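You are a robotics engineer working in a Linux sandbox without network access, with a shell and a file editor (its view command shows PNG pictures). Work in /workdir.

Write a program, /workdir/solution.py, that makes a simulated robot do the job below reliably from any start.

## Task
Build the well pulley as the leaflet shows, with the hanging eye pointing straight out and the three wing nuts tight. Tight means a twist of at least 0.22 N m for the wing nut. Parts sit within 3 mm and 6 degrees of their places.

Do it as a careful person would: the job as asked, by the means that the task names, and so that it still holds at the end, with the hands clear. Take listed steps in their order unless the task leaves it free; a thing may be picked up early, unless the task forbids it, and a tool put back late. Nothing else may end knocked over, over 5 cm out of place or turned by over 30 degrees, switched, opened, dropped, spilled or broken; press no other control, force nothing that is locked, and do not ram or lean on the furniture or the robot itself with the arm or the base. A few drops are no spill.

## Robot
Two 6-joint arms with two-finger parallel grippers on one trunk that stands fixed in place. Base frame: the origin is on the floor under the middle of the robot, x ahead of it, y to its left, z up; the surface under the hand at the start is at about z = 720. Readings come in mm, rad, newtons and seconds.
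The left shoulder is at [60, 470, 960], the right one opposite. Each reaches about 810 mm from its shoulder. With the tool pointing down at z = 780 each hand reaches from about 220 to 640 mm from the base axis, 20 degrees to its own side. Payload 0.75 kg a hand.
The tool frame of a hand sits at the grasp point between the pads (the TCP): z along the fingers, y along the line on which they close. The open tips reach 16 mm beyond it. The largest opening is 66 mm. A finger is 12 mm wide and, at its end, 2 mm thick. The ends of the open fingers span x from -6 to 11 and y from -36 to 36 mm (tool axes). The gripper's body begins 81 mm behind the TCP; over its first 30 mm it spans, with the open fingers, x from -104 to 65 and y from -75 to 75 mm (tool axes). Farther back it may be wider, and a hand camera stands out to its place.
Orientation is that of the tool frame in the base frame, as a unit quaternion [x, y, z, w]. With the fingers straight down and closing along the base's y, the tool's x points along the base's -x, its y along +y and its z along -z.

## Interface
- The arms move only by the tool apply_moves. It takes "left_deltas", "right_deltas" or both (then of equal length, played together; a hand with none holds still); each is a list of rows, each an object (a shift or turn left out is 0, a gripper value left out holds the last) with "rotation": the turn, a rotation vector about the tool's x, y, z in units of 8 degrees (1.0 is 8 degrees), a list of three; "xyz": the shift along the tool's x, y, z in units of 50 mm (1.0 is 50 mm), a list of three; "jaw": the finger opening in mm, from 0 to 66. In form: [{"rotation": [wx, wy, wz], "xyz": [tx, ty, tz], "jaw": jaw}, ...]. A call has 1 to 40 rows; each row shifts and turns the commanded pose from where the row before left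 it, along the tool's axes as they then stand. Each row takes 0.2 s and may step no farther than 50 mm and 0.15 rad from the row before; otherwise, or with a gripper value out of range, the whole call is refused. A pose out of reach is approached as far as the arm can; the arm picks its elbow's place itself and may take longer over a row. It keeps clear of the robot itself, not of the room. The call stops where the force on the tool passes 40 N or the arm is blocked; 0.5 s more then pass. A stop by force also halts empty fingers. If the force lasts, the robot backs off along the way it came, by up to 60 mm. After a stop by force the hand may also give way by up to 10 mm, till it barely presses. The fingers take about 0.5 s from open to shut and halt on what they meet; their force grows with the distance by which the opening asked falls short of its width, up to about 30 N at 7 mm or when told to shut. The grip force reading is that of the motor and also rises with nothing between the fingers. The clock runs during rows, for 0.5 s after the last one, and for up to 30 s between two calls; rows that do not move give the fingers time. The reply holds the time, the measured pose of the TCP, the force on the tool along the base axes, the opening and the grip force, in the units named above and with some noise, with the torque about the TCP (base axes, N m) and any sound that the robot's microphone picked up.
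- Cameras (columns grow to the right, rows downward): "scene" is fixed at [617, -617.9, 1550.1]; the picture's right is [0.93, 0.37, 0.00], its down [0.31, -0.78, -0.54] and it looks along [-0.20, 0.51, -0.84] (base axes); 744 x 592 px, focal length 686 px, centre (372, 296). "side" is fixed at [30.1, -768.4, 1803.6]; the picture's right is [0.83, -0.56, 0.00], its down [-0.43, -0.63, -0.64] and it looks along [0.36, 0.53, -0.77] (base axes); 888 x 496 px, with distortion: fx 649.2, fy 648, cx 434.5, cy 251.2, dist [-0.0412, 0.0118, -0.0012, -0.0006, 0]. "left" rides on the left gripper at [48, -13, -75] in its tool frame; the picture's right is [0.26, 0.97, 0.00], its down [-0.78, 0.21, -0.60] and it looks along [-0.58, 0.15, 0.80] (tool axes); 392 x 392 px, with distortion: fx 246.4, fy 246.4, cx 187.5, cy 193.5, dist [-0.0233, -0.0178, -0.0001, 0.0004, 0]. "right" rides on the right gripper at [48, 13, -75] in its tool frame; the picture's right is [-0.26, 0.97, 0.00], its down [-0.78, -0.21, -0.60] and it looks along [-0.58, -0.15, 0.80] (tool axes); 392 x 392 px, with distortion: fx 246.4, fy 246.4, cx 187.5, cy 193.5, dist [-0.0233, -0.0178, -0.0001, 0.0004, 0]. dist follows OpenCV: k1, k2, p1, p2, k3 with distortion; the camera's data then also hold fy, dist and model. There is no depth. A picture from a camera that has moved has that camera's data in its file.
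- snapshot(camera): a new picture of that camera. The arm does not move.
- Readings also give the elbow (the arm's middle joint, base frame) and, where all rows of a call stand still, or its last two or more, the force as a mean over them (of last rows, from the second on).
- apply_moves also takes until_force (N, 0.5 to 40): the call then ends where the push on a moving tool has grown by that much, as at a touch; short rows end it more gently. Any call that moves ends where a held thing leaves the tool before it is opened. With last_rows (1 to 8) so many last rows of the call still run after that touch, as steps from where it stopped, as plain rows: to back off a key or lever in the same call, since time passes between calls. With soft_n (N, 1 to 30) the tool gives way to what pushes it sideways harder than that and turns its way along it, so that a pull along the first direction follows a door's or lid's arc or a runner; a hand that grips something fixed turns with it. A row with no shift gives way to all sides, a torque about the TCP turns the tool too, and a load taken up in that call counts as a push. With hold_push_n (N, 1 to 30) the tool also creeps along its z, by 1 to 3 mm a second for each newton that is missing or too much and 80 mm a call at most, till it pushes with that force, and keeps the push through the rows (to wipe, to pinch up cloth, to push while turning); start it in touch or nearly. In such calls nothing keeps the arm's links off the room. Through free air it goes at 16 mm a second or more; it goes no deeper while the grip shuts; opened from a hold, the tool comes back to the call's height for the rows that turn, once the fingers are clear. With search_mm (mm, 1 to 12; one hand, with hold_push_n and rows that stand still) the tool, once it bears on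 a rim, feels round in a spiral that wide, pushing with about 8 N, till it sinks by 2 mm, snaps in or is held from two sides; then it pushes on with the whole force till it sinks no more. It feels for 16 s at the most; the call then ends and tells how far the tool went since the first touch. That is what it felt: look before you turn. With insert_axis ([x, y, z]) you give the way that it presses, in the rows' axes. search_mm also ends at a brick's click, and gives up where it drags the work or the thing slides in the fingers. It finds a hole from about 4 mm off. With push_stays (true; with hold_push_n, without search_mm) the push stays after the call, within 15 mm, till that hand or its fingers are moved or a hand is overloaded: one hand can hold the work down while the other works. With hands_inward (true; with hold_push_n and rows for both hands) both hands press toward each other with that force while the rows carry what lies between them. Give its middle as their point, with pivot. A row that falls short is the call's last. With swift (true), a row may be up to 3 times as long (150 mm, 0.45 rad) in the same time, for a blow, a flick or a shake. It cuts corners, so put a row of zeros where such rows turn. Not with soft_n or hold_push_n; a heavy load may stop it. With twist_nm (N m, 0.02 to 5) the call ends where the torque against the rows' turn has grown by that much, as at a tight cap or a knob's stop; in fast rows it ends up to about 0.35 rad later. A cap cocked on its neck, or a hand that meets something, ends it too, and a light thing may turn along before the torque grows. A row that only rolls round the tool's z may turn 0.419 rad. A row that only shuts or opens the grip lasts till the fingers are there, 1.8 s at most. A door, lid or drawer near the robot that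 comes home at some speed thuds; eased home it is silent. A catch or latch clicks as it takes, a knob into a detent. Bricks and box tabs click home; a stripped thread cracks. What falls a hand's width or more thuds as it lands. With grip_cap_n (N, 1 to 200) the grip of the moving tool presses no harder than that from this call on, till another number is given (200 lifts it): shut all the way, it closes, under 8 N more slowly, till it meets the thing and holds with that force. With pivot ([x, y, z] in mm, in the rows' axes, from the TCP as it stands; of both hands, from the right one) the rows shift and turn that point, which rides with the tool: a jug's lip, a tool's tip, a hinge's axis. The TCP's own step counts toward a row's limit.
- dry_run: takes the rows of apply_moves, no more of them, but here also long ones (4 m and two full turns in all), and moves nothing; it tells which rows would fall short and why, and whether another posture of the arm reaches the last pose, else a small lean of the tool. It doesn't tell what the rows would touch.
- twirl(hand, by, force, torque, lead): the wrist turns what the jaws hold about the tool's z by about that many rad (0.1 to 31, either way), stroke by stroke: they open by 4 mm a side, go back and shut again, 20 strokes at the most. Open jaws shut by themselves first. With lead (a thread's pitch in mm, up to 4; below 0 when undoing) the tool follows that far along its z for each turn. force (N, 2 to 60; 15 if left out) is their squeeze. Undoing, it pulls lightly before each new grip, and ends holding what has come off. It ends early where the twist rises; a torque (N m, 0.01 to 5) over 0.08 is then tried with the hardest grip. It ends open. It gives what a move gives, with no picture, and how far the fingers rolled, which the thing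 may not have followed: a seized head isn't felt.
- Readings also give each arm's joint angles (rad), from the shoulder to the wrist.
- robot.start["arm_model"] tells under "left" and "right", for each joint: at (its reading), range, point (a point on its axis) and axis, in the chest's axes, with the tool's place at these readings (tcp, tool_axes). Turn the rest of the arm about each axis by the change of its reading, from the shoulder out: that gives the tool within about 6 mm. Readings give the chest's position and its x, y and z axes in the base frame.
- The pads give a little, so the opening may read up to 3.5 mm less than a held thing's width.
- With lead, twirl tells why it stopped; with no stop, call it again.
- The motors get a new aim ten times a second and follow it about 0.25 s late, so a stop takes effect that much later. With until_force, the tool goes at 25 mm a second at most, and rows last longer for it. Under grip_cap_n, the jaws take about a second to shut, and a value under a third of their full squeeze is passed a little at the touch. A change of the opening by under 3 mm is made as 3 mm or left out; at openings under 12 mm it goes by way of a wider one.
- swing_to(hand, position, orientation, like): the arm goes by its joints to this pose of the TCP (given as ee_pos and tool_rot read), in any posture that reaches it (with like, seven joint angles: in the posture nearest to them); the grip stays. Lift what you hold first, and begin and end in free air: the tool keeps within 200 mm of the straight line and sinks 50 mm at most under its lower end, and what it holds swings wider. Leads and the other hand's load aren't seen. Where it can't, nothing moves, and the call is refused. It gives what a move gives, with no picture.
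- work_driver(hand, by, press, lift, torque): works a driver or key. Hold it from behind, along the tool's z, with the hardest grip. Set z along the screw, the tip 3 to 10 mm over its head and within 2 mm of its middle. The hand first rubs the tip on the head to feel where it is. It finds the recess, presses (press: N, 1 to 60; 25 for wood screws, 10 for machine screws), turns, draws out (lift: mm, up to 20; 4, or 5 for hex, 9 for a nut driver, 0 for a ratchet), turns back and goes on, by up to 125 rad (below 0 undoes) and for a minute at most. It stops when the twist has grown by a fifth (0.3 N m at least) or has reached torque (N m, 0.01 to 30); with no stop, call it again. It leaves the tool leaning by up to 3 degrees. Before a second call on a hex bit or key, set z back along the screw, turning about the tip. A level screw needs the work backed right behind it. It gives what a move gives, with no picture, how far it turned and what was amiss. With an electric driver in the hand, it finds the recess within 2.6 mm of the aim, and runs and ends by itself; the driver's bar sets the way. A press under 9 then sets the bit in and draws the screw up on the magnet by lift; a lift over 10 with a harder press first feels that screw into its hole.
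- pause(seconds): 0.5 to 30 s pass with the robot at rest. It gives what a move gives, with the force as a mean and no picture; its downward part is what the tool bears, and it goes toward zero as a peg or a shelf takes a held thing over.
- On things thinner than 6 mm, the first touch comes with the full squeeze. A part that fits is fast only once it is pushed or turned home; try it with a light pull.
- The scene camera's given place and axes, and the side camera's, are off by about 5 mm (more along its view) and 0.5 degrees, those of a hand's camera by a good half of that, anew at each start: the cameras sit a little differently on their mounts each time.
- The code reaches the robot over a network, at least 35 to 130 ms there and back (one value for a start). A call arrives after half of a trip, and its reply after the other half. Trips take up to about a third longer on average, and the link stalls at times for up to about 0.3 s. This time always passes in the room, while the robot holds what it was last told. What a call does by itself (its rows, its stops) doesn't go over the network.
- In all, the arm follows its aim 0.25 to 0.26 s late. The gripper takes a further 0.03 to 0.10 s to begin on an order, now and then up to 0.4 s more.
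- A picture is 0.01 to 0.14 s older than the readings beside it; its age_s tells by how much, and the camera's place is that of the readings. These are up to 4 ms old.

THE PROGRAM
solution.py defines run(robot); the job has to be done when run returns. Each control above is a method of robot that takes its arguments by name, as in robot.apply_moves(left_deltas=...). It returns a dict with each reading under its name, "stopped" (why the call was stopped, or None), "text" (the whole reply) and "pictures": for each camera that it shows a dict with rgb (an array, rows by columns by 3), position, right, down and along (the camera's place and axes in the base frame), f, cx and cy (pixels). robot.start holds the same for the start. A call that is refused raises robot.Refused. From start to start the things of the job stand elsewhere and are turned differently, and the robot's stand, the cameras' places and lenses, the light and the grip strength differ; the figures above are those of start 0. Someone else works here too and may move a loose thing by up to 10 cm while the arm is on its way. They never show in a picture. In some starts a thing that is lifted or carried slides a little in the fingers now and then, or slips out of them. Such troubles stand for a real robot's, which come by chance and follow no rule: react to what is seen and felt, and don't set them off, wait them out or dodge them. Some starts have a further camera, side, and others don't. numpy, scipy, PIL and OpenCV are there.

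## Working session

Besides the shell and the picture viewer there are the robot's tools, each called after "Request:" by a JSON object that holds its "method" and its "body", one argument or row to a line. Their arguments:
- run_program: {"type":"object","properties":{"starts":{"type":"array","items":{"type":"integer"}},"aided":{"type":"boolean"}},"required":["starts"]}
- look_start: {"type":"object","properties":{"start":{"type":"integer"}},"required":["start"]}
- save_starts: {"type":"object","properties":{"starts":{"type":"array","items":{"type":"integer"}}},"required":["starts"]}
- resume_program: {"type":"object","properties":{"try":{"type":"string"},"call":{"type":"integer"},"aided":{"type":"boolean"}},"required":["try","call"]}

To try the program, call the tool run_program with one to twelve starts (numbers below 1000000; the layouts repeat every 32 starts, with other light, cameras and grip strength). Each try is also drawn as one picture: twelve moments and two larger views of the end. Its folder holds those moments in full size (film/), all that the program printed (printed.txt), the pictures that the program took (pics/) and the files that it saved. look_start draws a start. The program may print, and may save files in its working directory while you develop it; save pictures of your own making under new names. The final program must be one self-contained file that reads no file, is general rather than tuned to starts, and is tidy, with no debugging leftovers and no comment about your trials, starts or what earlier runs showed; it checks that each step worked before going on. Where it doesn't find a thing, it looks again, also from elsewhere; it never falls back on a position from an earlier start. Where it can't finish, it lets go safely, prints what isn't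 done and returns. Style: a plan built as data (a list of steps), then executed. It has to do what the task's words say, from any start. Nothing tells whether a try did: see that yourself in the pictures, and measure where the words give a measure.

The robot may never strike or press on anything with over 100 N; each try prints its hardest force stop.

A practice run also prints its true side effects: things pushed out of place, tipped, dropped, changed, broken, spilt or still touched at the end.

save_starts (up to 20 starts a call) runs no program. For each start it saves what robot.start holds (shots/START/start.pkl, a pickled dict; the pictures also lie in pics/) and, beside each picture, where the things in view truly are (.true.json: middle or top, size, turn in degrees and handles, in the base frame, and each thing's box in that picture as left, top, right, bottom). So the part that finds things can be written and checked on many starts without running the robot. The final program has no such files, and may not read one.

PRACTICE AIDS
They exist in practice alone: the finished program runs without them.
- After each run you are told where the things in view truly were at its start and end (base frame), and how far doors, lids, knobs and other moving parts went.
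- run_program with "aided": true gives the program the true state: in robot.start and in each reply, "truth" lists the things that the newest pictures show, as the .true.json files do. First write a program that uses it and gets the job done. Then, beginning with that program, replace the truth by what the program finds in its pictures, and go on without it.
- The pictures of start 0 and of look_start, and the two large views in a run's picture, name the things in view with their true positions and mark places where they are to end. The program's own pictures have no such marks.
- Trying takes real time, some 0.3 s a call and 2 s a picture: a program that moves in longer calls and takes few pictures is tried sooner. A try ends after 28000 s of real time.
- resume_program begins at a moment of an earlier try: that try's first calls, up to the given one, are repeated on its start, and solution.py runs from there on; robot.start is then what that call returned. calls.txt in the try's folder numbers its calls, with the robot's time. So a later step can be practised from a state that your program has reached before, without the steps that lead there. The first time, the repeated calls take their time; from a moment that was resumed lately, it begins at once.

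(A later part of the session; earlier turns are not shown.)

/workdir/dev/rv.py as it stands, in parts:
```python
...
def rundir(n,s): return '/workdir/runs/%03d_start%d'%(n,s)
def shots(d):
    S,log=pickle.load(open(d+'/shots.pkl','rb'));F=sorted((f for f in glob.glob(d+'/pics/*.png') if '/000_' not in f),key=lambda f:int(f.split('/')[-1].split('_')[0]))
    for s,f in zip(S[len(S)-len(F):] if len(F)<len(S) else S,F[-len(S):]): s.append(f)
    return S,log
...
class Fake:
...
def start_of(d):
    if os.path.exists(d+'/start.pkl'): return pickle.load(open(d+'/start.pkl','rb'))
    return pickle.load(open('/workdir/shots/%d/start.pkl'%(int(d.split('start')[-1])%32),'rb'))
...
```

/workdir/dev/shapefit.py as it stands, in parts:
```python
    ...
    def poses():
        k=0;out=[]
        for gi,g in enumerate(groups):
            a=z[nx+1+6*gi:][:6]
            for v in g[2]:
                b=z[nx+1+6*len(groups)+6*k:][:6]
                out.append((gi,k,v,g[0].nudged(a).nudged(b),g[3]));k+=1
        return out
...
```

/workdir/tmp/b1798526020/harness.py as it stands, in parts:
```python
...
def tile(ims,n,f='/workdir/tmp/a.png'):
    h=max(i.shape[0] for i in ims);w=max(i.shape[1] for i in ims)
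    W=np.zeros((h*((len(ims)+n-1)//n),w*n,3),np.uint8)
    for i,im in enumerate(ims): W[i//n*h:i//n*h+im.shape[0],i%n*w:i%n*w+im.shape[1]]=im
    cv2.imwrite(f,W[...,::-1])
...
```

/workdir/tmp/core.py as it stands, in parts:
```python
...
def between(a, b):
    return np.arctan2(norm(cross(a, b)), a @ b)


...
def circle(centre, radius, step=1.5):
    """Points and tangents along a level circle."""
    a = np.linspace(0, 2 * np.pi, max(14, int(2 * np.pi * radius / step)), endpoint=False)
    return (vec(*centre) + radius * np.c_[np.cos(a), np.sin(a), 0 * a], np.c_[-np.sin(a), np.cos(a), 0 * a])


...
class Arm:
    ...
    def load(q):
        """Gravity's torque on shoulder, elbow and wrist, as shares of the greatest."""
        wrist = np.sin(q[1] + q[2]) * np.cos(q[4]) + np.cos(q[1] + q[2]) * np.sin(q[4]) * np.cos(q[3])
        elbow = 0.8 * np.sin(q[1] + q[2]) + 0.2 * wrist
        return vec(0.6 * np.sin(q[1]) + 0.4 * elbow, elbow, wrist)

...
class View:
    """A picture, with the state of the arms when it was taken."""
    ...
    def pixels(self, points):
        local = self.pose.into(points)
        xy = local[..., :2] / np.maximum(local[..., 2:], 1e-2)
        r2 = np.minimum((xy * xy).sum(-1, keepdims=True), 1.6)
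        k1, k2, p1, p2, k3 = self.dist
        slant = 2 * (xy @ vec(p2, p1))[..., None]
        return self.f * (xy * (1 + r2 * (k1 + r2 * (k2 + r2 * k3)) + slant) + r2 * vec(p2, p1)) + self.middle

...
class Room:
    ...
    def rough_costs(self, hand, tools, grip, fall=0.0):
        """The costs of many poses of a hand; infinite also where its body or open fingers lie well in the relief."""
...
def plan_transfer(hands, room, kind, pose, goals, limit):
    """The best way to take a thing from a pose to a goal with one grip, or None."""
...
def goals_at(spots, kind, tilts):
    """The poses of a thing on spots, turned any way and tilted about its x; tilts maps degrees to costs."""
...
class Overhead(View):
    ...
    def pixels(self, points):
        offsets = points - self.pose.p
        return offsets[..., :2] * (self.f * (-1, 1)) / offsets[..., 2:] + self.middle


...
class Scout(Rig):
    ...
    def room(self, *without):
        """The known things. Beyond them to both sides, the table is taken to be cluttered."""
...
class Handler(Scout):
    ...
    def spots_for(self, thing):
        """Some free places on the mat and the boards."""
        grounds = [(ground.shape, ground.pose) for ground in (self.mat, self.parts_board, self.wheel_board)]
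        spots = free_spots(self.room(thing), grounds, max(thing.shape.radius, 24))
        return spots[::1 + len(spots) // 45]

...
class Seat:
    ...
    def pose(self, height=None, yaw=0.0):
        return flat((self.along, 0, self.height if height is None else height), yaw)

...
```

```bash
cd /workdir/dev; cat >> rv.py <<'E'
def rig_at(r,st,shot,cls=None):
    "a builder whose things lie as at a logged shot"
    d=rundir(r,st);S,L=shots(d);rig=(cls or Builder)(Fake(start_of(d)));used=[]
    for k,p in S[shot-1][1]:
        t=next(t for t in rig.tracker.things if t.kind==k and t not in used);used.append(t);t.pose=p
    return rig
E
cat > q.py <<'E'
from rv import *
ims=[]
for s in (12,21):
  st=pickle.load(open(f'/workdir/shots/{s}/start.pkl','rb'))
  for cam in ('scene','side'):
    if cam not in st['pictures']: continue
    v=View(cam,st['pictures'][cam],None,None);im=(255*(v.rgb/255.)**.55).astype(np.uint8)
    for x,c in ((180,(255,0,0)),(200,(0,255,0)),(220,(0,0,255))):
        for y in range(-700,700,12):
            u=v.pixels(vec(x,y,833)).round().astype(int);cv2.circle(im,tuple(map(int,u)),1,c,-1)
    ims.append(im)
tile(ims,2)
E
python3 q.py
cat > q2.py <<'E'
from rv import *
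np.set_printoptions(precision=2)
rig=rig_at(21,3,146);nut=[t for t in rig.all('nut') if t.pose.tilt>1][0];room=rig.room(nut);spots=rig.spots_for(nut);print(len(spots))
for rel in (12,24,30,36):
  up=goals_at(spots,'nut',{rel:0,-rel:0});ly=goals_at(spots,'nut',{117:0});t0=time.time()
  best=np.full(len(ly.costs),np.inf);info={}
  for hand in rig.hands.values():
    for gi,grip in enumerate(GRIPS['nut']):
        lc=room.rough_costs(hand,up.poses@grip.tool,grip,1.5);leave=lc.min()
        if np.isfinite(leave):
            for like in SPINS[0],SPINS[12]:
                c=leave+grip.cost+room.rough_costs(hand,ly.poses@like@grip.tool,grip,2)
                for i in np.flatnonzero(c<best): info[i]=(hand.name,between((ly.poses[i]@like@grip.tool).axis,-Z)/DEG,between((up.poses[lc.argmin()]@grip.tool).axis,-Z)/DEG,leave)
                best=np.minimum(best,c)
  print(rel,'%.1fs'%(time.time()-t0),np.isfinite(best).sum(),len(best))
  for i in np.argsort(best)[:40:5]:
    if np.isfinite(best[i]):
        p=plan_transfer(rig.hands.values(),room,'nut',ly.poses[i],up,16)
        print('  ',ly.poses.p[i],round(ly.poses[i].yaw/DEG),'%.2f'%best[i],info[i][0],np.round(info[i][1:],1),p and '%.2f'%p.cost)
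E
python3 q2.py
```

```text
40
12 0.6s 637 960
   [368.1   52.31 735.33] -90 2.88 right [57.  48.   1.1] 4.76
   [ 463.14 -349.35  739.51] 165 2.92 right [45.  60.   1.9] 4.99
   [ 359.24 -314.16  739.39] 45 2.92 right [45.  60.   1.9] 4.90
   [ 463.07 -369.35  739.56] 165 2.92 right [45.  60.   1.9] 5.14
   [ 363.22 -328.99  739.39] 165 2.92 right [45.  60.   1.9] 5.43
   [ 365.55 -112.11  735.5 ] -120 2.92 right [45.  60.   1.9] 5.40
   [ 371.78 -326.69  739.39] -135 2.92 right [45.  60.   1.9] None
   [ 365.38 -132.11  735.53] -120 2.92 right [45.  60.   1.9] 4.77
24 0.6s 751 960
   [389.79 358.08 739.43] 0 2.14 left [45.  48.   1.1] 3.12
   [381.23 346.92 739.43] 105 2.14 left [45.  48.   1.1] 3.12
   [385.36 356.89 739.43] 30 2.14 left [45.  48.   1.1] 3.12
   [401.14 365.71 739.41] 120 2.14 left [45.  48.   1.1] 3.22
   [402.55 376.41 739.41] 45 2.14 left [45.  48.   1.1] 3.48
   [309.31 231.82 739.55] 45 2.14 left [45.  48.   1.1] 3.24
   [458.91 259.85 739.58] -30 2.14 left [45.  48.   1.1] 3.12
   [450.04 244.5  739.58] 150 2.14 left [45.  48.   1.1] 3.12
30 0.6s 795 960
   [391.69 318.12 739.48] 0 1.87 left [45.  42.   0.9] 2.80
   [408.82 379.01 739.41] 0 1.87 left [45.  42.   0.9] 4.17
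   [387.26 316.94 739.48] 30 1.87 left [45.  42.   0.9] 2.80
   [416.99 336.46 739.47] -45 1.87 left [45.  42.   0.9] 2.80
   [384.01 304.83 739.48] 120 1.87 left [45.  42.   0.9] 2.80
   [304.17 287.78 739.48] 75 1.87 left [45.  42.   0.9] 2.80
   [389.79 358.08 739.43] 0 1.87 left [45.  42.   0.9] 2.80
   [392.09 357.78 739.43] -15 1.87 left [45.  42.   0.9] 2.80
36 0.8s 830 960
   [444.08 215.7  739.62] -60 1.62 left [39.  42.   0.9] 2.69
   [383.68 194.71 739.63] -45 1.62 left [39.  42.   0.9] 2.57
   [470.08 206.9  739.64] 135 1.62 left [39.  42.   0.9] 2.89
   [484.03 217.61 739.64] -60 1.62 left [39.  42.   0.9] 2.57
   [385.98 190.74 739.63] -75 1.62 left [39.  42.   0.9] 2.57
   [306.07 247.82 739.53] 75 1.62 left [39.  42.   0.9] 2.57
   [312.34 236.96 739.53] 165 1.62 left [39.  42.   0.9] 2.56
   [328.6  186.54 739.61] 90 1.62 left [39.  42.   0.9] 2.57
```

View /workdir/tmp/a.png

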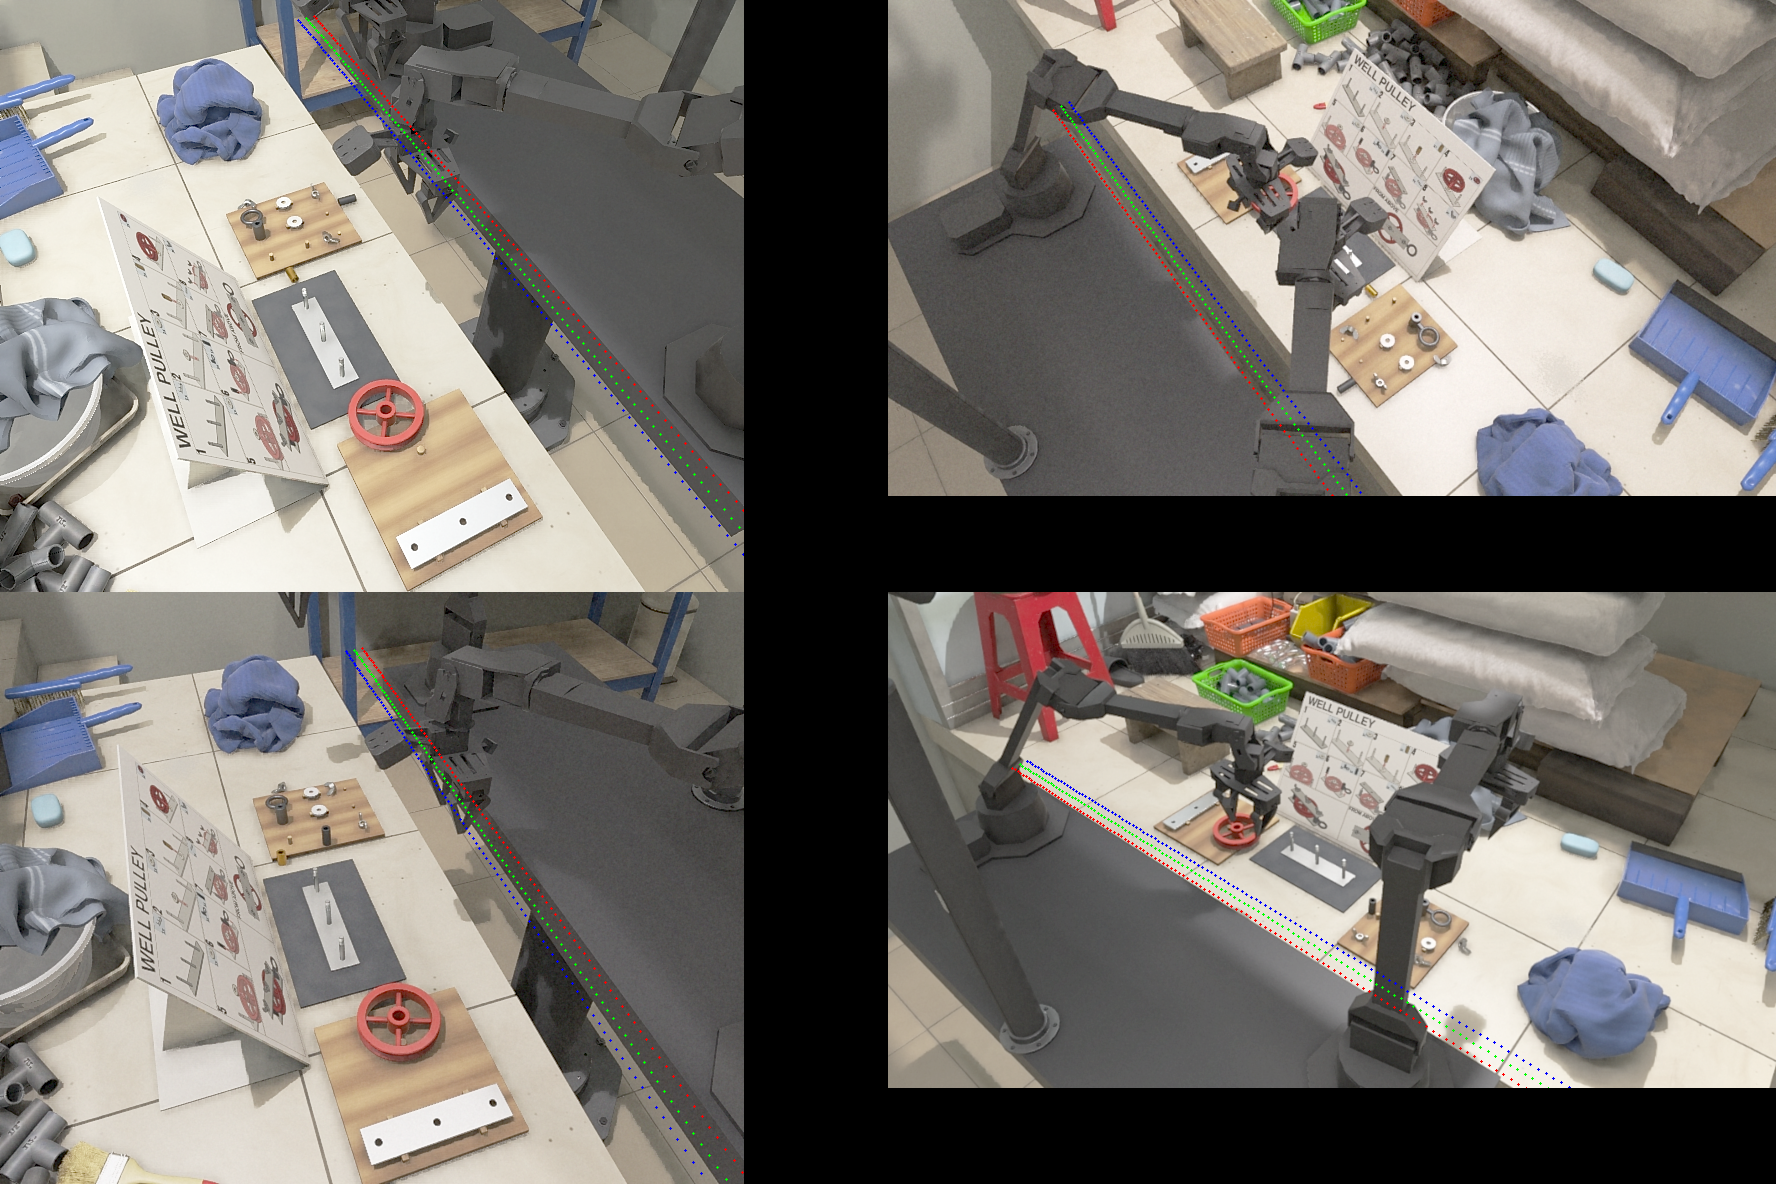

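```bash
cd /workdir/dev; cat > q.py <<'E'
from rv import *
for s in (20,21,3,12):
  d=rundir(21,s);S,L=shots(d);last={}
  for n,k,kw,x in L:
    for t in x.get('truth',[]):
        if 'board' in t['name'] or 'mat' in t['name'] or 'leaf' in t['name']:
            c=vec(*t['centre'][:2])
            if t['name'] not in last or norm(c-last[t['name']])>2.5:
                if t['name'] in last: print(s,n,t['name'],c,t['yaw'])
                last[t['name']]=c
E
python3 q.py; grep -v "lowered left -\?0\.[0-6]" ../runs/021_start20/log.txt | grep -v " plan " | cut -c1-170 | sed -n '/^\[840/,$p' | head -60
```

```text
20 701 small parts board [ 421. -243.] -87.0
20 737 small parts board [ 423. -247.] -88.0
20 778 small parts board [ 425. -250.] -89.0
20 788 small parts board [ 428. -249.] -88.0
20 814 small parts board [ 429. -253.] -88.0
20 949 small parts board [ 431. -255.] -89.0
20 989 small parts board [ 434. -259.] -90.0
3 365 small parts board [ 412. -291.] -90.0
3 1355 small parts board [ 414. -289.] -90.0
3 1815 small parts board [ 417. -290.] -89.0
12 591 leaflet [703.  88.] -89.0
[840|203]  inspect nut [ 326 -151  728] y68 t91 s0.76 TRUE[ 333 -152  728] y67 t90
[840|203] TROUBLE  no grip takes the nut from where it lies t1520 cpu103
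[840|203]  recover
[849|207]  inspect nut [ 454 -349  729] y-93 t97 s0.65 TRUE[ 456 -352  728] y-94 t88
[849|207] TROUBLE  no grip takes the nut from where it lies t1548 cpu106
[849|207]  recover
[858|211]  inspect nut [ 496 -303  735] y-76 t117 s0.74 TRUE[ 499 -306  735] y-76 t117
[876|215]  took w38.9 nut [ 495 -303  780] y-76 t117 s0.79 TRUE[ 498 -307  779] y-76 t116
[890|216]   lowered left 1.8 F8
[890|216]  let go nut [ 499 -300  737] y-75 t90 s0.83 TRUE[ 503 -304  737] y-76 t90 F8 handtilt 23
[896|218]  inspect nut [ 495 -302  736] y-74 t117 s0.83 TRUE[ 499 -305  735] y-74 t117
[914|222]  took w38.9 nut [ 496 -303  779] y-74 t118 s0.78 TRUE[ 500 -307  778] y-75 t118
[924|223]   lowered left 2.0 F7
[924|223]  let go nut [ 500 -300  737] y-75 t90 s0.82 TRUE[ 503 -304  737] y-76 t91 F7 handtilt 24
[930|225]  inspect nut [ 496 -301  736] y-74 t117 s0.81 TRUE[ 499 -305  735] y-74 t117
[951|229]  took w38.9 nut [ 498 -299  783] y-74 t117 s0.74 TRUE[ 501 -304  782] y-75 t117
[962|230]   lowered left 1.7 F10
[962|230]  let go nut [ 499 -301  737] y-75 t90 s0.82 TRUE[ 502 -305  737] y-76 t91 F10 handtilt 24
[968|232]  inspect nut [ 497 -304  735] y-76 t117 s0.81 TRUE[ 500 -308  735] y-77 t117
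[991|236]  took w38.9 nut [ 499 -301  780] y-79 t118 s0.74 TRUE[ 502 -305  779] y-80 t118
[999|237]   lowered left 1.7 F11
[999|237]  let go nut [ 499 -301  737] y-75 t90 s0.80 TRUE[ 502 -305  737] y-75 t91 F11 handtilt 23
[1001|237] TROUBLE  no grip takes the nut to its stud t1781 cpu118
[1001|237]  recover
[1010|241]  inspect nut [ 496 -303  735] y-75 t117 s0.78 TRUE[ 499 -306  735] y-76 t117
[1029|245]  took w38.9 nut [ 497 -303  779] y-75 t117 s0.78 TRUE[ 501 -307  779] y-75 t117
[1039|246]   lowered left 2.6 F9
[1039|246]  let go nut [ 376 -271  738] y-60 t90 s0.79 TRUE[ 380 -273  738] y-60 t91 F9 handtilt 24
[1045|248]  inspect nut [ 375 -273  736] y-58 t101 s0.81 TRUE[ 379 -275  736] y-59 t106
[1063|252]   hold moved 1.4 mm 7 deg s0.82 w38.9
[1063|252]  took w38.9 nut [ 378 -272  782] y-58 t109 s0.82 TRUE[ 382 -275  783] y-58 t107
[1073|253]  let go nut [ 375 -271  735] y-60 t90 s0.86 TRUE[ 379 -274  737] y-61 t90 F7 handtilt 19
[1079|255]  inspect nut [ 373 -274  736] y-58 t106 s0.76 TRUE[ 377 -276  736] y-59 t107
[1098|259]  took w38.9 nut [ 375 -274  782] y-58 t108 s0.79 TRUE[ 379 -276  781] y-57 t110
[1106|260]   lowered left 2.2 F8
[1106|260]  let go nut [ 499 -301  737] y-75 t90 s0.81 TRUE[ 503 -304  737] y-75 t91 F8 handtilt 20
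[1112|262]  inspect nut [ 496 -302  735] y-74 t116 s0.83 TRUE[ 499 -305  735] y-75 t117
[1136|266]  took w38.9 nut [ 496 -302  780] y-75 t117 s0.79 TRUE[ 500 -305  779] y-76 t117
[1145|267]   lowered left 1.7 F9
[1145|267]  let go nut [ 499 -300  737] y-75 t90 s0.83 TRUE[ 502 -304  737] y-76 t90 F9 handtilt 24
[1147|267] TROUBLE  no grip takes the nut to its stud t2005 cpu130
[1147|267]  recover
[1149|267] Not done: tighten a wing nut over the eye; tighten a wing nut over the wheel; tighten a wing nut over the sleeve; check the pulley. t2016 cpu130
```

```bash
cd /workdir/dev; cat > q.py <<'E'
from rv import *
d=rundir(21,20);S,L=shots(d)
for n,k,kw,x in L:
    if 690<=n<=703 or 728<=n<=739:
        b=[(t['centre'],t['yaw']) for t in x.get('truth',[]) if 'parts board' in t['name']]
        print(n,k[:5],len(kw.get('right_deltas',[])),x.get('right_ee_pos'),x.get('right_ft_force'),x.get('right_grip_width'),b)
E
python3 q.py
```

```text
690 apply 2 [358.0, -320.2, 767.1] [0.5, -0.1, 3.7] 52.1 [([422.0, -240.0, 732.0], -86.0)]
691 apply 2 [358.5, -319.1, 763.5] [3.2, 1.5, 3.6] 52.1 [([422.0, -240.0, 732.0], -86.0)]
692 apply 2 [358.3, -319.1, 759.7] [0.7, 0.1, 3.7] 52.1 [([422.0, -240.0, 732.0], -86.0)]
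693 apply 2 [359.1, -319.4, 757.0] [-7.0, -2.3, 3.6] 52.1 [([422.0, -240.0, 732.0], -86.0)]
694 apply 2 [359.9, -319.4, 754.2] [-4.9, -1.5, 3.4] 52.1 [([422.0, -240.0, 732.0], -86.0)]
695 apply 2 [360.4, -318.2, 750.7] [-5.2, -2.7, 3.0] 52.1 [([422.0, -240.0, 732.0], -86.0)]
696 apply 2 [360.3, -318.3, 748.1] [-0.4, -0.5, 1.0] 52.1 [([422.0, -240.0, 732.0], -86.0)]
697 apply 2 [359.7, -318.6, 747.3] [-0.5, 0.7, 2.7] 52.1 [([422.0, -240.0, 732.0], -86.0)]
698 apply 2 [359.7, -319.3, 746.5] [2.6, 0.1, 6.2] 51.8 [([422.0, -240.0, 732.0], -86.0)]
699 apply 2 [359.7, -319.3, 746.4] [1.0, 0.7, 9.4] 51.8 [([422.0, -240.0, 732.0], -86.0)]
700 snaps 0 None None None [([422.0, -240.0, 732.0], -86.0)]
701 apply 2 [360.0, -319.1, 746.4] [3.5, 1.9, 10.4] 38.9 [([421.0, -243.0, 732.0], -87.0)]
702 apply 12 [360.8, -318.9, 792.1] [2.0, 1.6, -5.0] 38.9 [([421.0, -243.0, 732.0], -87.0)]
703 snaps 0 None None None [([421.0, -243.0, 732.0], -87.0)]
728 apply 2 [497.5, -306.8, 755.7] [0.2, 0.2, 3.1] 52.1 [([421.0, -243.0, 732.0], -87.0)]
729 apply 2 [498.0, -306.7, 752.7] [-7.2, -3.1, 3.1] 52.1 [([421.0, -243.0, 732.0], -87.0)]
730 apply 2 [499.2, -306.2, 749.8] [-7.0, -1.7, 3.4] 52.1 [([421.0, -243.0, 732.0], -87.0)]
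731 apply 2 [499.7, -306.6, 746.8] [-6.4, -2.6, 2.7] 52.1 [([421.0, -243.0, 732.0], -87.0)]
732 apply 2 [498.8, -306.1, 746.6] [-7.7, -3.0, 3.3] 52.1 [([421.0, -243.0, 732.0], -87.0)]
733 apply 2 [498.9, -306.0, 746.6] [-4.4, -1.6, 3.4] 52.1 [([421.0, -243.0, 732.0], -87.0)]
734 apply 2 [499.0, -306.0, 746.5] [-5.1, -2.3, 7.3] 51.8 [([421.0, -243.0, 732.0], -87.0)]
735 apply 2 [499.3, -305.8, 746.3] [1.6, 0.2, 13.4] 51.6 [([421.0, -243.0, 732.0], -87.0)]
736 snaps 0 None None None [([421.0, -243.0, 732.0], -87.0)]
737 apply 2 [498.7, -303.8, 746.6] [-2.8, -1.2, 8.9] 38.9 [([423.0, -247.0, 732.0], -88.0)]
738 apply 12 [498.3, -305.4, 790.8] [-3.0, -1.4, -4.6] 38.9 [([423.0, -247.0, 732.0], -88.0)]
739 snaps 0 None None None [([423.0, -247.0, 732.0], -88.0)]
```

```bash
cd /workdir; ls; wc -l src/*.py dev/*.py exp/*.py; cat src/p1_geometry.py src/p2_arm.py
```

```text
dev
exp
pics
runs
shots
solution.py
src
start0
tmp
truth_all.txt
   300 src/p1_geometry.py
   126 src/p2_arm.py
   405 src/p3_vision.py
   194 src/p4_motion.py
   303 src/p5_planning.py
   263 src/p6_finding.py
   217 src/p7_scout.py
   174 src/p8_handling.py
   259 src/p9a_building.py
   111 src/p9b_screwing.py
    61 src/p9c_plan.py
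    15 dev/an1.py
     7 dev/build.py
    38 dev/cal1.py
    24 dev/f1.py
    21 dev/f2.py
    16 dev/f3.py
    17 dev/f4.py
    78 dev/fit0.py
   172 dev/harness.py
    16 dev/joints.py
    30 dev/kin.py
    31 dev/lib.py
    13 dev/offline.py
    26 dev/ortho0.py
     6 dev/q.py
    19 dev/q2.py
    11 dev/ramp.py
    64 dev/rv.py
    54 dev/shapefit.py
     8 dev/sub.py
    21 dev/t1.py
    92 dev/vis0.py
    24 exp/e1.py
    22 exp/e10.py
    15 exp/e2.py
    23 exp/e3.py
    23 exp/e4.py
    12 exp/e5.py
    14 exp/e6.py
    12 exp/e7.py
    28 exp/e8.py
    43 exp/e9.py
     1 exp/full.py
     6 exp/strip.py
  3415 total
"""Builds the well pulley with two arms.

The hand cameras fit the outlines of known shapes. One Kalman filter holds the places of all things and the
errors of both arms, so that every picture also calibrates the arm that took it. Lengths are in mm, angles in rad.
"""
import os

os.environ.setdefault("OPENBLAS_NUM_THREADS", "1")

from dataclasses import dataclass
from functools import cached_property

import cv2
import numpy as np
from scipy.spatial import ConvexHull, cKDTree

cv2.setNumThreads(1)

# ---------------------------------------------------------------------------------------------------- geometry

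DEG = np.pi / 180
X, Y, Z = np.eye(3)
TABLE = 720.0
norm = np.linalg.norm


def vec(*values):
    return np.array(values, float)


def unit(v):
    return v / np.maximum(norm(v, axis=-1, keepdims=True), 1e-12)


def cross(a, b):
    return a[..., [1, 2, 0]] * b[..., [2, 0, 1]] - a[..., [2, 0, 1]] * b[..., [1, 2, 0]]


def skew(v):
    return np.array([[0, -v[2], v[1]], [v[2], 0, -v[0]], [-v[1], v[0], 0]])


def rot(v):
    """The rotation matrix of a rotation vector."""
    return cv2.Rodrigues(np.array(v, float))[0]


def rotvec(R):
    """The rotation vector of a rotation matrix."""
    w = vec(R[2, 1] - R[1, 2], R[0, 2] - R[2, 0], R[1, 0] - R[0, 1]) / 2
    sine, cosine = norm(w), (np.trace(R) - 1) / 2
    if sine < 1e-4:
        return w if cosine > 0 else cv2.Rodrigues(R)[0].ravel()
    return w * np.arctan2(sine, cosine) / sine


def wrap(angle, period=2 * np.pi):
    return (angle + period / 2) % period - period / 2


def heading(v):
    return np.arctan2(v[1], v[0])


def level(angle):
    return vec(np.cos(angle), np.sin(angle), 0)


def between(a, b):
    return np.arctan2(norm(cross(a, b)), a @ b)


def swing(a, b):
    """The shortest rotation that takes direction a to direction b."""
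    axis = cross(a, b)
    if norm(axis) < 1e-9:
        axis = cross(a, X if abs(a[0]) < 0.9 else Y)
    return rot(unit(axis) * between(a, b))


def quaternion_matrix(quat):
    x, y, z, w = unit(vec(*quat))
    return np.eye(3) + 2 * w * skew((x, y, z)) + 2 * skew((x, y, z)) @ skew((x, y, z))


@dataclass(frozen=True)
class Pose:
    """A frame, or a stack of frames."""
    p: np.ndarray
    R: np.ndarray

    def __matmul__(self, other):
        return Pose(self.p + (self.R @ other.p[..., None])[..., 0], self.R @ other.R)

    def __getitem__(self, index):
        return Pose(self.p[index], self.R[index])

    def inv(self):
        return Pose(-self.R.T @ self.p, self.R.T)

    def out(self, points):
        """Points of this frame in the outer frame."""
        return points @ self.R.T + self.p

    def into(self, points):
        return (points - self.p) @ self.R

    def shifted(self, by):
        return Pose(self.p + by, self.R)

    def turned(self, R, about=None):
        about = self.p if about is None else about
        return Pose(about + R @ (self.p - about), R @ self.R)

    def nudged(self, twist):
        return Pose(self.p + twist[:3], rot(twist[3:]) @ self.R)

    def toward(self, other, share):
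        return Pose(self.p + (other.p - self.p) * share, rot(rotvec(other.R @ self.R.T) * share) @ self.R)

    @property
    def axis(self):
        return self.R[..., 2]

    @property
    def yaw(self):
        return heading(self.R[:, 0])

    @property
    def tilt(self):
        return between(self.axis, Z)


def flat(p, yaw=0.0):
    return Pose(vec(*p), rot(Z * yaw))


def stack(poses):
    return Pose(np.array([pose.p for pose in poses]), np.array([pose.R for pose in poses]))


def box(size, centre):
    return vec(*centre) + np.array([(i, j, k) for i in (-1, 1) for j in (-1, 1) for k in (-1, 1)]) * vec(*size) / 2


def lathe(profile, at=(0, 0), sides=24):
    """The corners of a solid of revolution with this (radius, height) profile."""
    a = np.arange(sides) * 2 * np.pi / sides
    grow = 2 / (1 + np.cos(np.pi / sides))
    return np.vstack([np.c_[at[0] + grow * r * np.cos(a), at[1] + grow * r * np.sin(a), np.full(sides, z)]
                      for r, z in profile])


def rod(a, b, radius, sides=8):
    a, b = vec(*a), vec(*b)
    return Pose(a, swing(Z, unit(b - a))).out(lathe([(radius, 0), (radius, norm(b - a))], sides=sides))


def circle(centre, radius, step=1.5):
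    """Points and tangents along a level circle."""
    a = np.linspace(0, 2 * np.pi, max(14, int(2 * np.pi * radius / step)), endpoint=False)
    return (vec(*centre) + radius * np.c_[np.cos(a), np.sin(a), 0 * a], np.c_[-np.sin(a), np.cos(a), 0 * a])


def line(a, b, step=1.5):
    a, b = vec(*a), vec(*b)
    n = max(1, int(norm(b - a) / step))
    return a + np.outer((np.arange(n) + 0.5) / n, b - a), np.tile(unit(b - a), (n, 1))


class Shape:
    """A rigid shape: convex solids, round holes (centre, radius, facing) and round wires (curve, radius).

    `fillers` are further solids that hide and collide but have no outline of their own; `hollows` are solids
    that have an outline but hide nothing.
    """

    def __init__(self, solids, holes=(), wires=(), fillers=(), hollows=(), step=1.5):
        self.corners = np.vstack([*solids, *fillers, *hollows])
        self.centre = (self.corners.max(0) + self.corners.min(0)) / 2
        self.radius = norm(self.corners - self.centre, axis=1).max()
        self.solids = [*solids, *fillers]
        planes = [np.unique(ConvexHull(solid).equations.round(4), axis=0) for solid in self.solids]
        self.planes, self.planes_by_solid = np.vstack(planes), planes
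        self.first_plane = np.cumsum([0] + [len(p) for p in planes[:-1]])
        rows = [row for solid in (*solids, *hollows) for row in self._edges(solid, step)]
        for centre, radius, facing in holes:
            points, tangents = circle(centre, radius, min(step, 1.5))
            rows += [(p, t, Z * facing, Z * 0, 2 * np.pi * radius / len(points)) for p, t in zip(points, tangents)]
        self.points, self.tangents, self.face_a, self.face_b, self.lengths = map(np.array, zip(*rows))
        self.rim = ~self.face_b.any(1)
        self.crease = (self.face_a * self.face_b).sum(1) < 0.6
        self.wires = wires
        cloud = np.vstack([self.corners, *([row[0] for row in self._edges(solid, 2 * step)] for solid in self.solids)])
        self.cloud = cloud[np.unique(np.rint(cloud / min(2 * step, 5)), axis=0, return_index=True)[1]]

    @staticmethod
    def _edges(solid, step):
        hull = ConvexHull(solid)
        for i, triangle in enumerate(hull.simplices):
            for k, j in enumerate(hull.neighbors[i]):
                a, b = hull.equations[i, :3], hull.equations[j, :3]
                if j > i and a @ b < 0.99999:
                    ends = solid[np.delete(triangle, k)]
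                    points, tangents = line(*ends, step)
                    yield from ((p, t, a, b, norm(ends[1] - ends[0]) / len(points)) for p, t in zip(points, tangents))

    def distance(self, points):
        """About how far points lie outside the shape; below zero inside."""
        heights = points @ self.planes[:, :3].T + self.planes[:, 3]
        return np.maximum.reduceat(heights, self.first_plane, axis=1).min(1)

    def hides(self, points, eye, grow=-0.15):
        """Which points the shape hides from an eye."""
        hidden = np.zeros(len(points), bool)
        way = eye - points
        along = np.clip(((self.centre - points) * way).sum(1) / (way * way).sum(1), 0, 1)
        near = norm(points + way * along[:, None] - self.centre, axis=1) < self.radius + max(grow, 0)
        if near.any():
            heights = points[near] @ self.planes[:, :3].T + self.planes[:, 3] - grow
            slopes = way[near] @ self.planes[:, :3].T
            meets = -heights / np.where(slopes == 0, 1e-9, slopes)
            enters = np.maximum.reduceat(np.where(slopes < 0, meets, 0), self.first_plane, axis=1)
            leaves = np.minimum.reduceat(np.where(slopes >= 0, meets, 1), self.first_plane, axis=1)
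            hidden[near] = (np.maximum(enters, 0) < np.minimum(leaves, 1)).any(1)
        return hidden

    def outline(self, eye):
        """The edges that an eye sees: points, tangents, outward directions (zero on creases) and lengths."""
        sight = eye - self.points
        a, b = (sight * self.face_a).sum(1) > 0, (sight * self.face_b).sum(1) > 0
        i = np.flatnonzero(np.where(self.rim, a, (a != b) | (a & self.crease)))
        outward = (self.face_a[i] + self.face_b[i]) * ((a != b) & ~self.rim)[i, None]
        parts = [(self.points[i], self.tangents[i], outward, self.lengths[i])]
        for (points, tangents), radius in self.wires:
            side = unit(cross(tangents, eye - points))
            lengths = np.full(len(points), norm(points[1] - points[0]))
            parts += [(points + s * radius * side, tangents, s * side, lengths) for s in (-1, 1)]
        parts = [np.concatenate(column) for column in zip(*parts)]
        seen = ~self.hides(parts[0], eye, -0.4 if self.wires else -0.15)
        return [column[seen] for column in parts]


# ------------------------------------------------------------------------------------------------------- the kit

PITCH = 75.0          # from stud to stud
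STUD_TOP = 55.0       # heights over the foot of the studded strap
PLATE = 4.0
EYE_REACH = 43.3      # from the axis of the eye's tube to the middle of its ring
WING = [(6.0, 2.0), (11.0, 2.0), (19.7, 10.9), (19.9, 17.2), (17.5, 19.9), (12.3, 19.9), (6.3, 9.0)]


def tube(radius, length, bore):
    return Shape([lathe([(radius, 0), (radius, length)])], [((0, 0, length), bore, 1), ((0, 0, 0), bore, -1)])


def ring_of_rods(centre, radius, thickness, count):
    corners = [vec(*centre) + radius * level(a) for a in np.linspace(0, 2 * np.pi, count + 1)]
    return [rod(a, b, thickness, 6) for a, b in zip(corners, corners[1:])]


def wheel_shape():
    ends = np.linspace(0, 2 * np.pi, 17)
    rim = [np.array([r * level(a) + Z * z for r in (45.9, 56) for a in pair for z in (4, 22)])
           for pair in zip(ends, ends[1:])]
    spokes = [(level(a) * 16 + Z * 13, level(a) * 44 + Z * 13) for a in (np.arange(4) + 0.5) * np.pi / 2]
    holes = [((0, 0, 13 + facing * half), r, facing) for facing in (1, -1) for r, half in ((8.2, 13), (45, 9.1))]
    return Shape([lathe([(15, 0), (15, 26)])], holes, [(line(a, b, 3), 3.3) for a, b in spokes],
                 rim + [rod(a, b, 3.1, 6) for a, b in spokes], [lathe([(56, 4), (56, 22.2)], sides=48)], step=3)


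def peg(x, y, radius, top):
    return lathe([(radius, 9), (radius, top)], (x, y), 10)


SHAPES = {
    "mat": Shape([box((270, 160, 5), (0, 0, 2.5))], step=6),
    "parts board": Shape([box((180, 210, 9), (0, 0, 4.5))], step=5, fillers=[
        *(peg(x, -72, 3, 15) for x in (-58, 0, 58)), peg(-58, -5, 3.2, 25), peg(-58, 65, 3.2, 25), peg(0, 65, 3.2, 25),
        *(solid for x in (0, 58) for solid in (box((9, 36, 8), (x, -5, 13)), peg(x, -5, 3.2, 20.5)))]),
    "wheel board": Shape([box((220, 210, 9), (0, 0, 4.5))], step=5, fillers=[
        peg(45, 0, 5, 19), *(box((56, 8, 8), (-70, y, 13)) for y in (-50, 50))]),
    "leaflet": Shape([np.array([(x, y, z) for x in (-211, 211) for y, z in ((0, 0), (155, 268), (197, 0))])], step=8),
    "clutter": Shape([np.array([(x, y, z) for x in (-300, 300) for y, z in ((0, 0), (60, 150), (300, 150), (300, 0))])],
                     step=10),
    "studded strap": Shape([box((180, 44, PLATE), (0, 0, PLATE / 2))] + [
        lathe([(4, PLATE), (4, STUD_TOP - 1.3), (3.1, STUD_TOP)], (x, 0), 16) for x in (-PITCH, 0, PITCH)], step=2),
    "drilled strap": Shape([box((180, 44, PLATE), (0, 0, PLATE / 2))], [
        ((x, 0, z), 5, facing) for x in (-PITCH, 0, PITCH) for z, facing in ((PLATE, 1), (0, -1))], step=2),
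    "washer": tube(14, 4, 4.6),
    "bush": tube(7.9, 27, 4.6),
    "sleeve": tube(8, 35, 4.8),
    "wheel": wheel_shape(),
    "eye": Shape([lathe([(10.4, 0), (10.4, 35)])], [((0, 0, 35), 4.8, 1), ((0, 0, 0), 4.8, -1)],
                 [(circle((EYE_REACH, 0, 17.5), 18, 2.5), 3.8), (line((11, 0, 17.5), (21, 0, 17.5), 2), 4.8)],
                 ring_of_rods((EYE_REACH, 0, 17.5), 18, 3.3, 12) + [rod((9, 0, 17.5), (24, 0, 17.5), 4.5)]),
    "nut": Shape([lathe([(8, 0), (7, 9)])] + [
        np.array([(s * x, y, z) for x, z in WING for y in (-1.6, 1.6)]) for s in (-1, 1)],
        [((0, 0, 9), 4.1, 1), ((0, 0, 0), 4.1, -1)]),
}


# ------------------------------------------------------------------------------------------------------ the arms

DOWN = np.diag([-1.0, 1.0, -1.0])


def hand_axes(yaw, tilt=0.0, lean=0.0):
    """Fingers down with the camera looking along yaw; tilt lifts the tips that way, lean lifts them to the left."""
    return rot(Z * yaw) @ rot(-Y * tilt) @ rot(X * lean) @ DOWN


def finger_solids(side):
    """One finger of the shut gripper in tool axes."""
    blade = [(-1.5, 0, 16), (8, 0, 16), (-1.5, 2, 16), (8, 2, 16), (-17, 0, -52), (22, 0, -52),
             (-17, 22, -52), (22, 22, -52)]
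    root = box((42, 34, 38), (3, 17, -62))
    return [np.array(blade, float) * (1, side, 1), root * (1, side, 1)]


FINGERS = {side: Shape(finger_solids(side)) for side in (-1, 1)}
BODY = Shape([box((56, 150, 32), (0, 0, -96)), box((50, 70, 45), (40, 0, -103)), box((90, 56, 55), (-60, 0, -122)),
              rod((0, 0, -110), (0, 0, -235), 42)], step=8)


class Arm:
    """The geometry of one arm. Joints: waist, shoulder, elbow, forearm roll, wrist pitch, wrist roll."""

    LOW = vec(-2.6, -0.9, 0.26, -2.9, 0.25, -2.98)
    HIGH = vec(2.6, 1.39, 2.7, 2.9, 2.12, 2.98)
    # How far each error of the arm is expected to lie from zero.
    SPREAD = np.r_[vec(0.8, 0.5, 0.6, 2.2, 1.5, 3.0) * DEG,      # joint offsets
                   vec(0.3, 0.3, 0.3) * DEG,                      # sag of shoulder, elbow and wrist
                   1.5, 1.5, 1.0, vec(0.15, 0.15) * DEG,          # place and lean of the base
                   1.0, 1.0,                                      # lengths of the links
                   vec(0.4, 0.4, 0.4), vec(0.1, 0.1, 0.1) * DEG,  # what is left, which changes as the arm moves
                   vec(2, 2, 2), vec(0.3, 0.3, 0.3) * DEG]        # the camera on its mount
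    REST, MOUNT = slice(16, 22), slice(22, 28)

    def __init__(self, start, name):
        model = start["arm_model"][name]
        points = np.array(model["point"])
        self.name = name
        self.shoulder = vec(*start["chest position"]) + points[1] @ np.array(start["chest axes"])
        self.upper, self.fore = norm(points[3] - points[1]), norm(points[5] - points[3])
        self.palm = norm(model["tcp"] - points[5])
        self.mount = self.read(start).inv() @ camera_pose(start["pictures"][name])
        self.errors = np.zeros(len(self.SPREAD))

    def read(self, reply):
        return Pose(vec(*reply[f"{self.name}_ee_pos"]), quaternion_matrix(reply[f"{self.name}_tool_rot"]))

    def chain(self, q):
        """The tool's pose, and a point on and the direction of each joint's axis."""
        waist = rot(Z * q[0])
        upper, fore = waist @ rot(Y * q[1]), waist @ rot(Y * (q[1] + q[2]))
        pitched = fore @ rot(Z * q[3]) @ rot(Y * q[4])
        elbow = self.shoulder + self.upper * upper[:, 2]
        wrist = elbow + self.fore * fore[:, 2]
        tool = Pose(wrist + self.palm * pitched[:, 2], pitched @ rot(Z * q[5]))
        return (tool, np.array([self.shoulder, self.shoulder, elbow, wrist, wrist, wrist]),
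                np.array([Z, waist[:, 1], waist[:, 1], fore[:, 2], pitched[:, 1], pitched[:, 2]]))

    def forward(self, q):
        return self.chain(q)[0]

    def inverse(self, tool):
        """The joints that the readings would show at this pose; out of reach, the elbow comes out straight."""
        x, y, z = np.moveaxis(tool.p - self.palm * tool.axis - self.shoulder, -1, 0)
        cosine = (x * x + y * y + z * z - self.upper ** 2 - self.fore ** 2) / (2 * self.upper * self.fore)
        waist, elbow = np.arctan2(y, x), np.arccos(np.clip(cosine, -1, 1))
        shoulder = (np.arctan2(np.hypot(x, y), z)
                    - np.arctan2(self.fore * np.sin(elbow), self.upper + self.fore * np.cos(elbow)))
        side = np.stack([-np.sin(waist), np.cos(waist), 0 * x], -1)
        fore = np.sin(shoulder + elbow)[..., None] * cross(side, Z) + np.cos(shoulder + elbow)[..., None] * Z
        W = np.stack([cross(side, fore), side, fore], -2) @ tool.R
        return np.stack([waist, shoulder, elbow, np.arctan2(W[..., 1, 2], W[..., 0, 2]),
                         np.arccos(np.clip(W[..., 2, 2], -1, 1)), np.arctan2(W[..., 2, 1], -W[..., 2, 0])], -1)

    @staticmethod
    def load(q):
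        """Gravity's torque on shoulder, elbow and wrist, as shares of the greatest."""
        wrist = np.sin(q[1] + q[2]) * np.cos(q[4]) + np.cos(q[1] + q[2]) * np.sin(q[4]) * np.cos(q[3])
        elbow = 0.8 * np.sin(q[1] + q[2]) + 0.2 * wrist
        return vec(0.6 * np.sin(q[1]) + 0.4 * elbow, elbow, wrist)

    def offsets(self, q):
        offsets = self.errors[:6].copy()
        offsets[[1, 2, 4]] += self.errors[6:9] * self.load(q)
        return offsets

    def true(self, q, twists=False):
        """Where the tool truly is at these readings; with twists, also how that changes with each error."""
        tool, points, axes = self.chain(q + self.offsets(q))
        joints = np.vstack([cross(axes, tool.p - points).T, axes.T])
        small = np.zeros((6, 13))
        small[:3, :3] = np.eye(3)
        small[:, 3:5] = np.vstack([-skew(tool.p - self.shoulder), np.eye(3)])[:, :2]
        small[:3, 5], small[:3, 6] = unit(points[2] - points[1]), axes[3]
        small[:, 7:] = np.eye(6)
        tool = tool.nudged(small @ self.errors[9:22])
        return (tool, np.hstack([joints, joints[:, [1, 2, 4]] * self.load(q), small])) if twists else tool

    def true_mount(self):
        return self.mount.nudged(self.errors[self.MOUNT])

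    def solve(self, tool):
        """The readings at which the tool truly has this pose."""
        aim = tool
        for _ in range(3):
            q = self.inverse(aim)
            q = q - self.offsets(q)
            aim = tool @ self.true(q).inv() @ aim if q[2] > 0.1 else aim
        return q

    def reaches(self, q):
        return bool(np.all(q >= self.LOW) and np.all(q <= self.HIGH))

    def strain(self, tools):
        """How awkward each pose of a stack is for the arm; infinite where it has no room left to correct itself."""
        q = self.inverse(tools) - self.errors[:6]
        within = ((q > self.LOW + vec(0, 0, 0.13, 0.3, 0.07, 0.12)) & (q < self.HIGH - vec(0, 0.02, 0.1, 0.3, 0.1, 0.12)))
        over = np.maximum(0, np.stack([1.5 * (0.7 - q[..., 2]), 2.5 * (0.55 - q[..., 4]), 2 * (q[..., 4] - 1.8),
                                       0.6 * (np.abs(q[..., 3]) - 1.3), 0.3 * (np.abs(q[..., 5]) - 1.6)]))
        tilts = np.arccos(np.clip(-tools.axis[..., 2], -1, 1))
        return np.where(within.all(-1), (tilts / (45 * DEG)) ** 2 + over.sum(0), np.inf)
```

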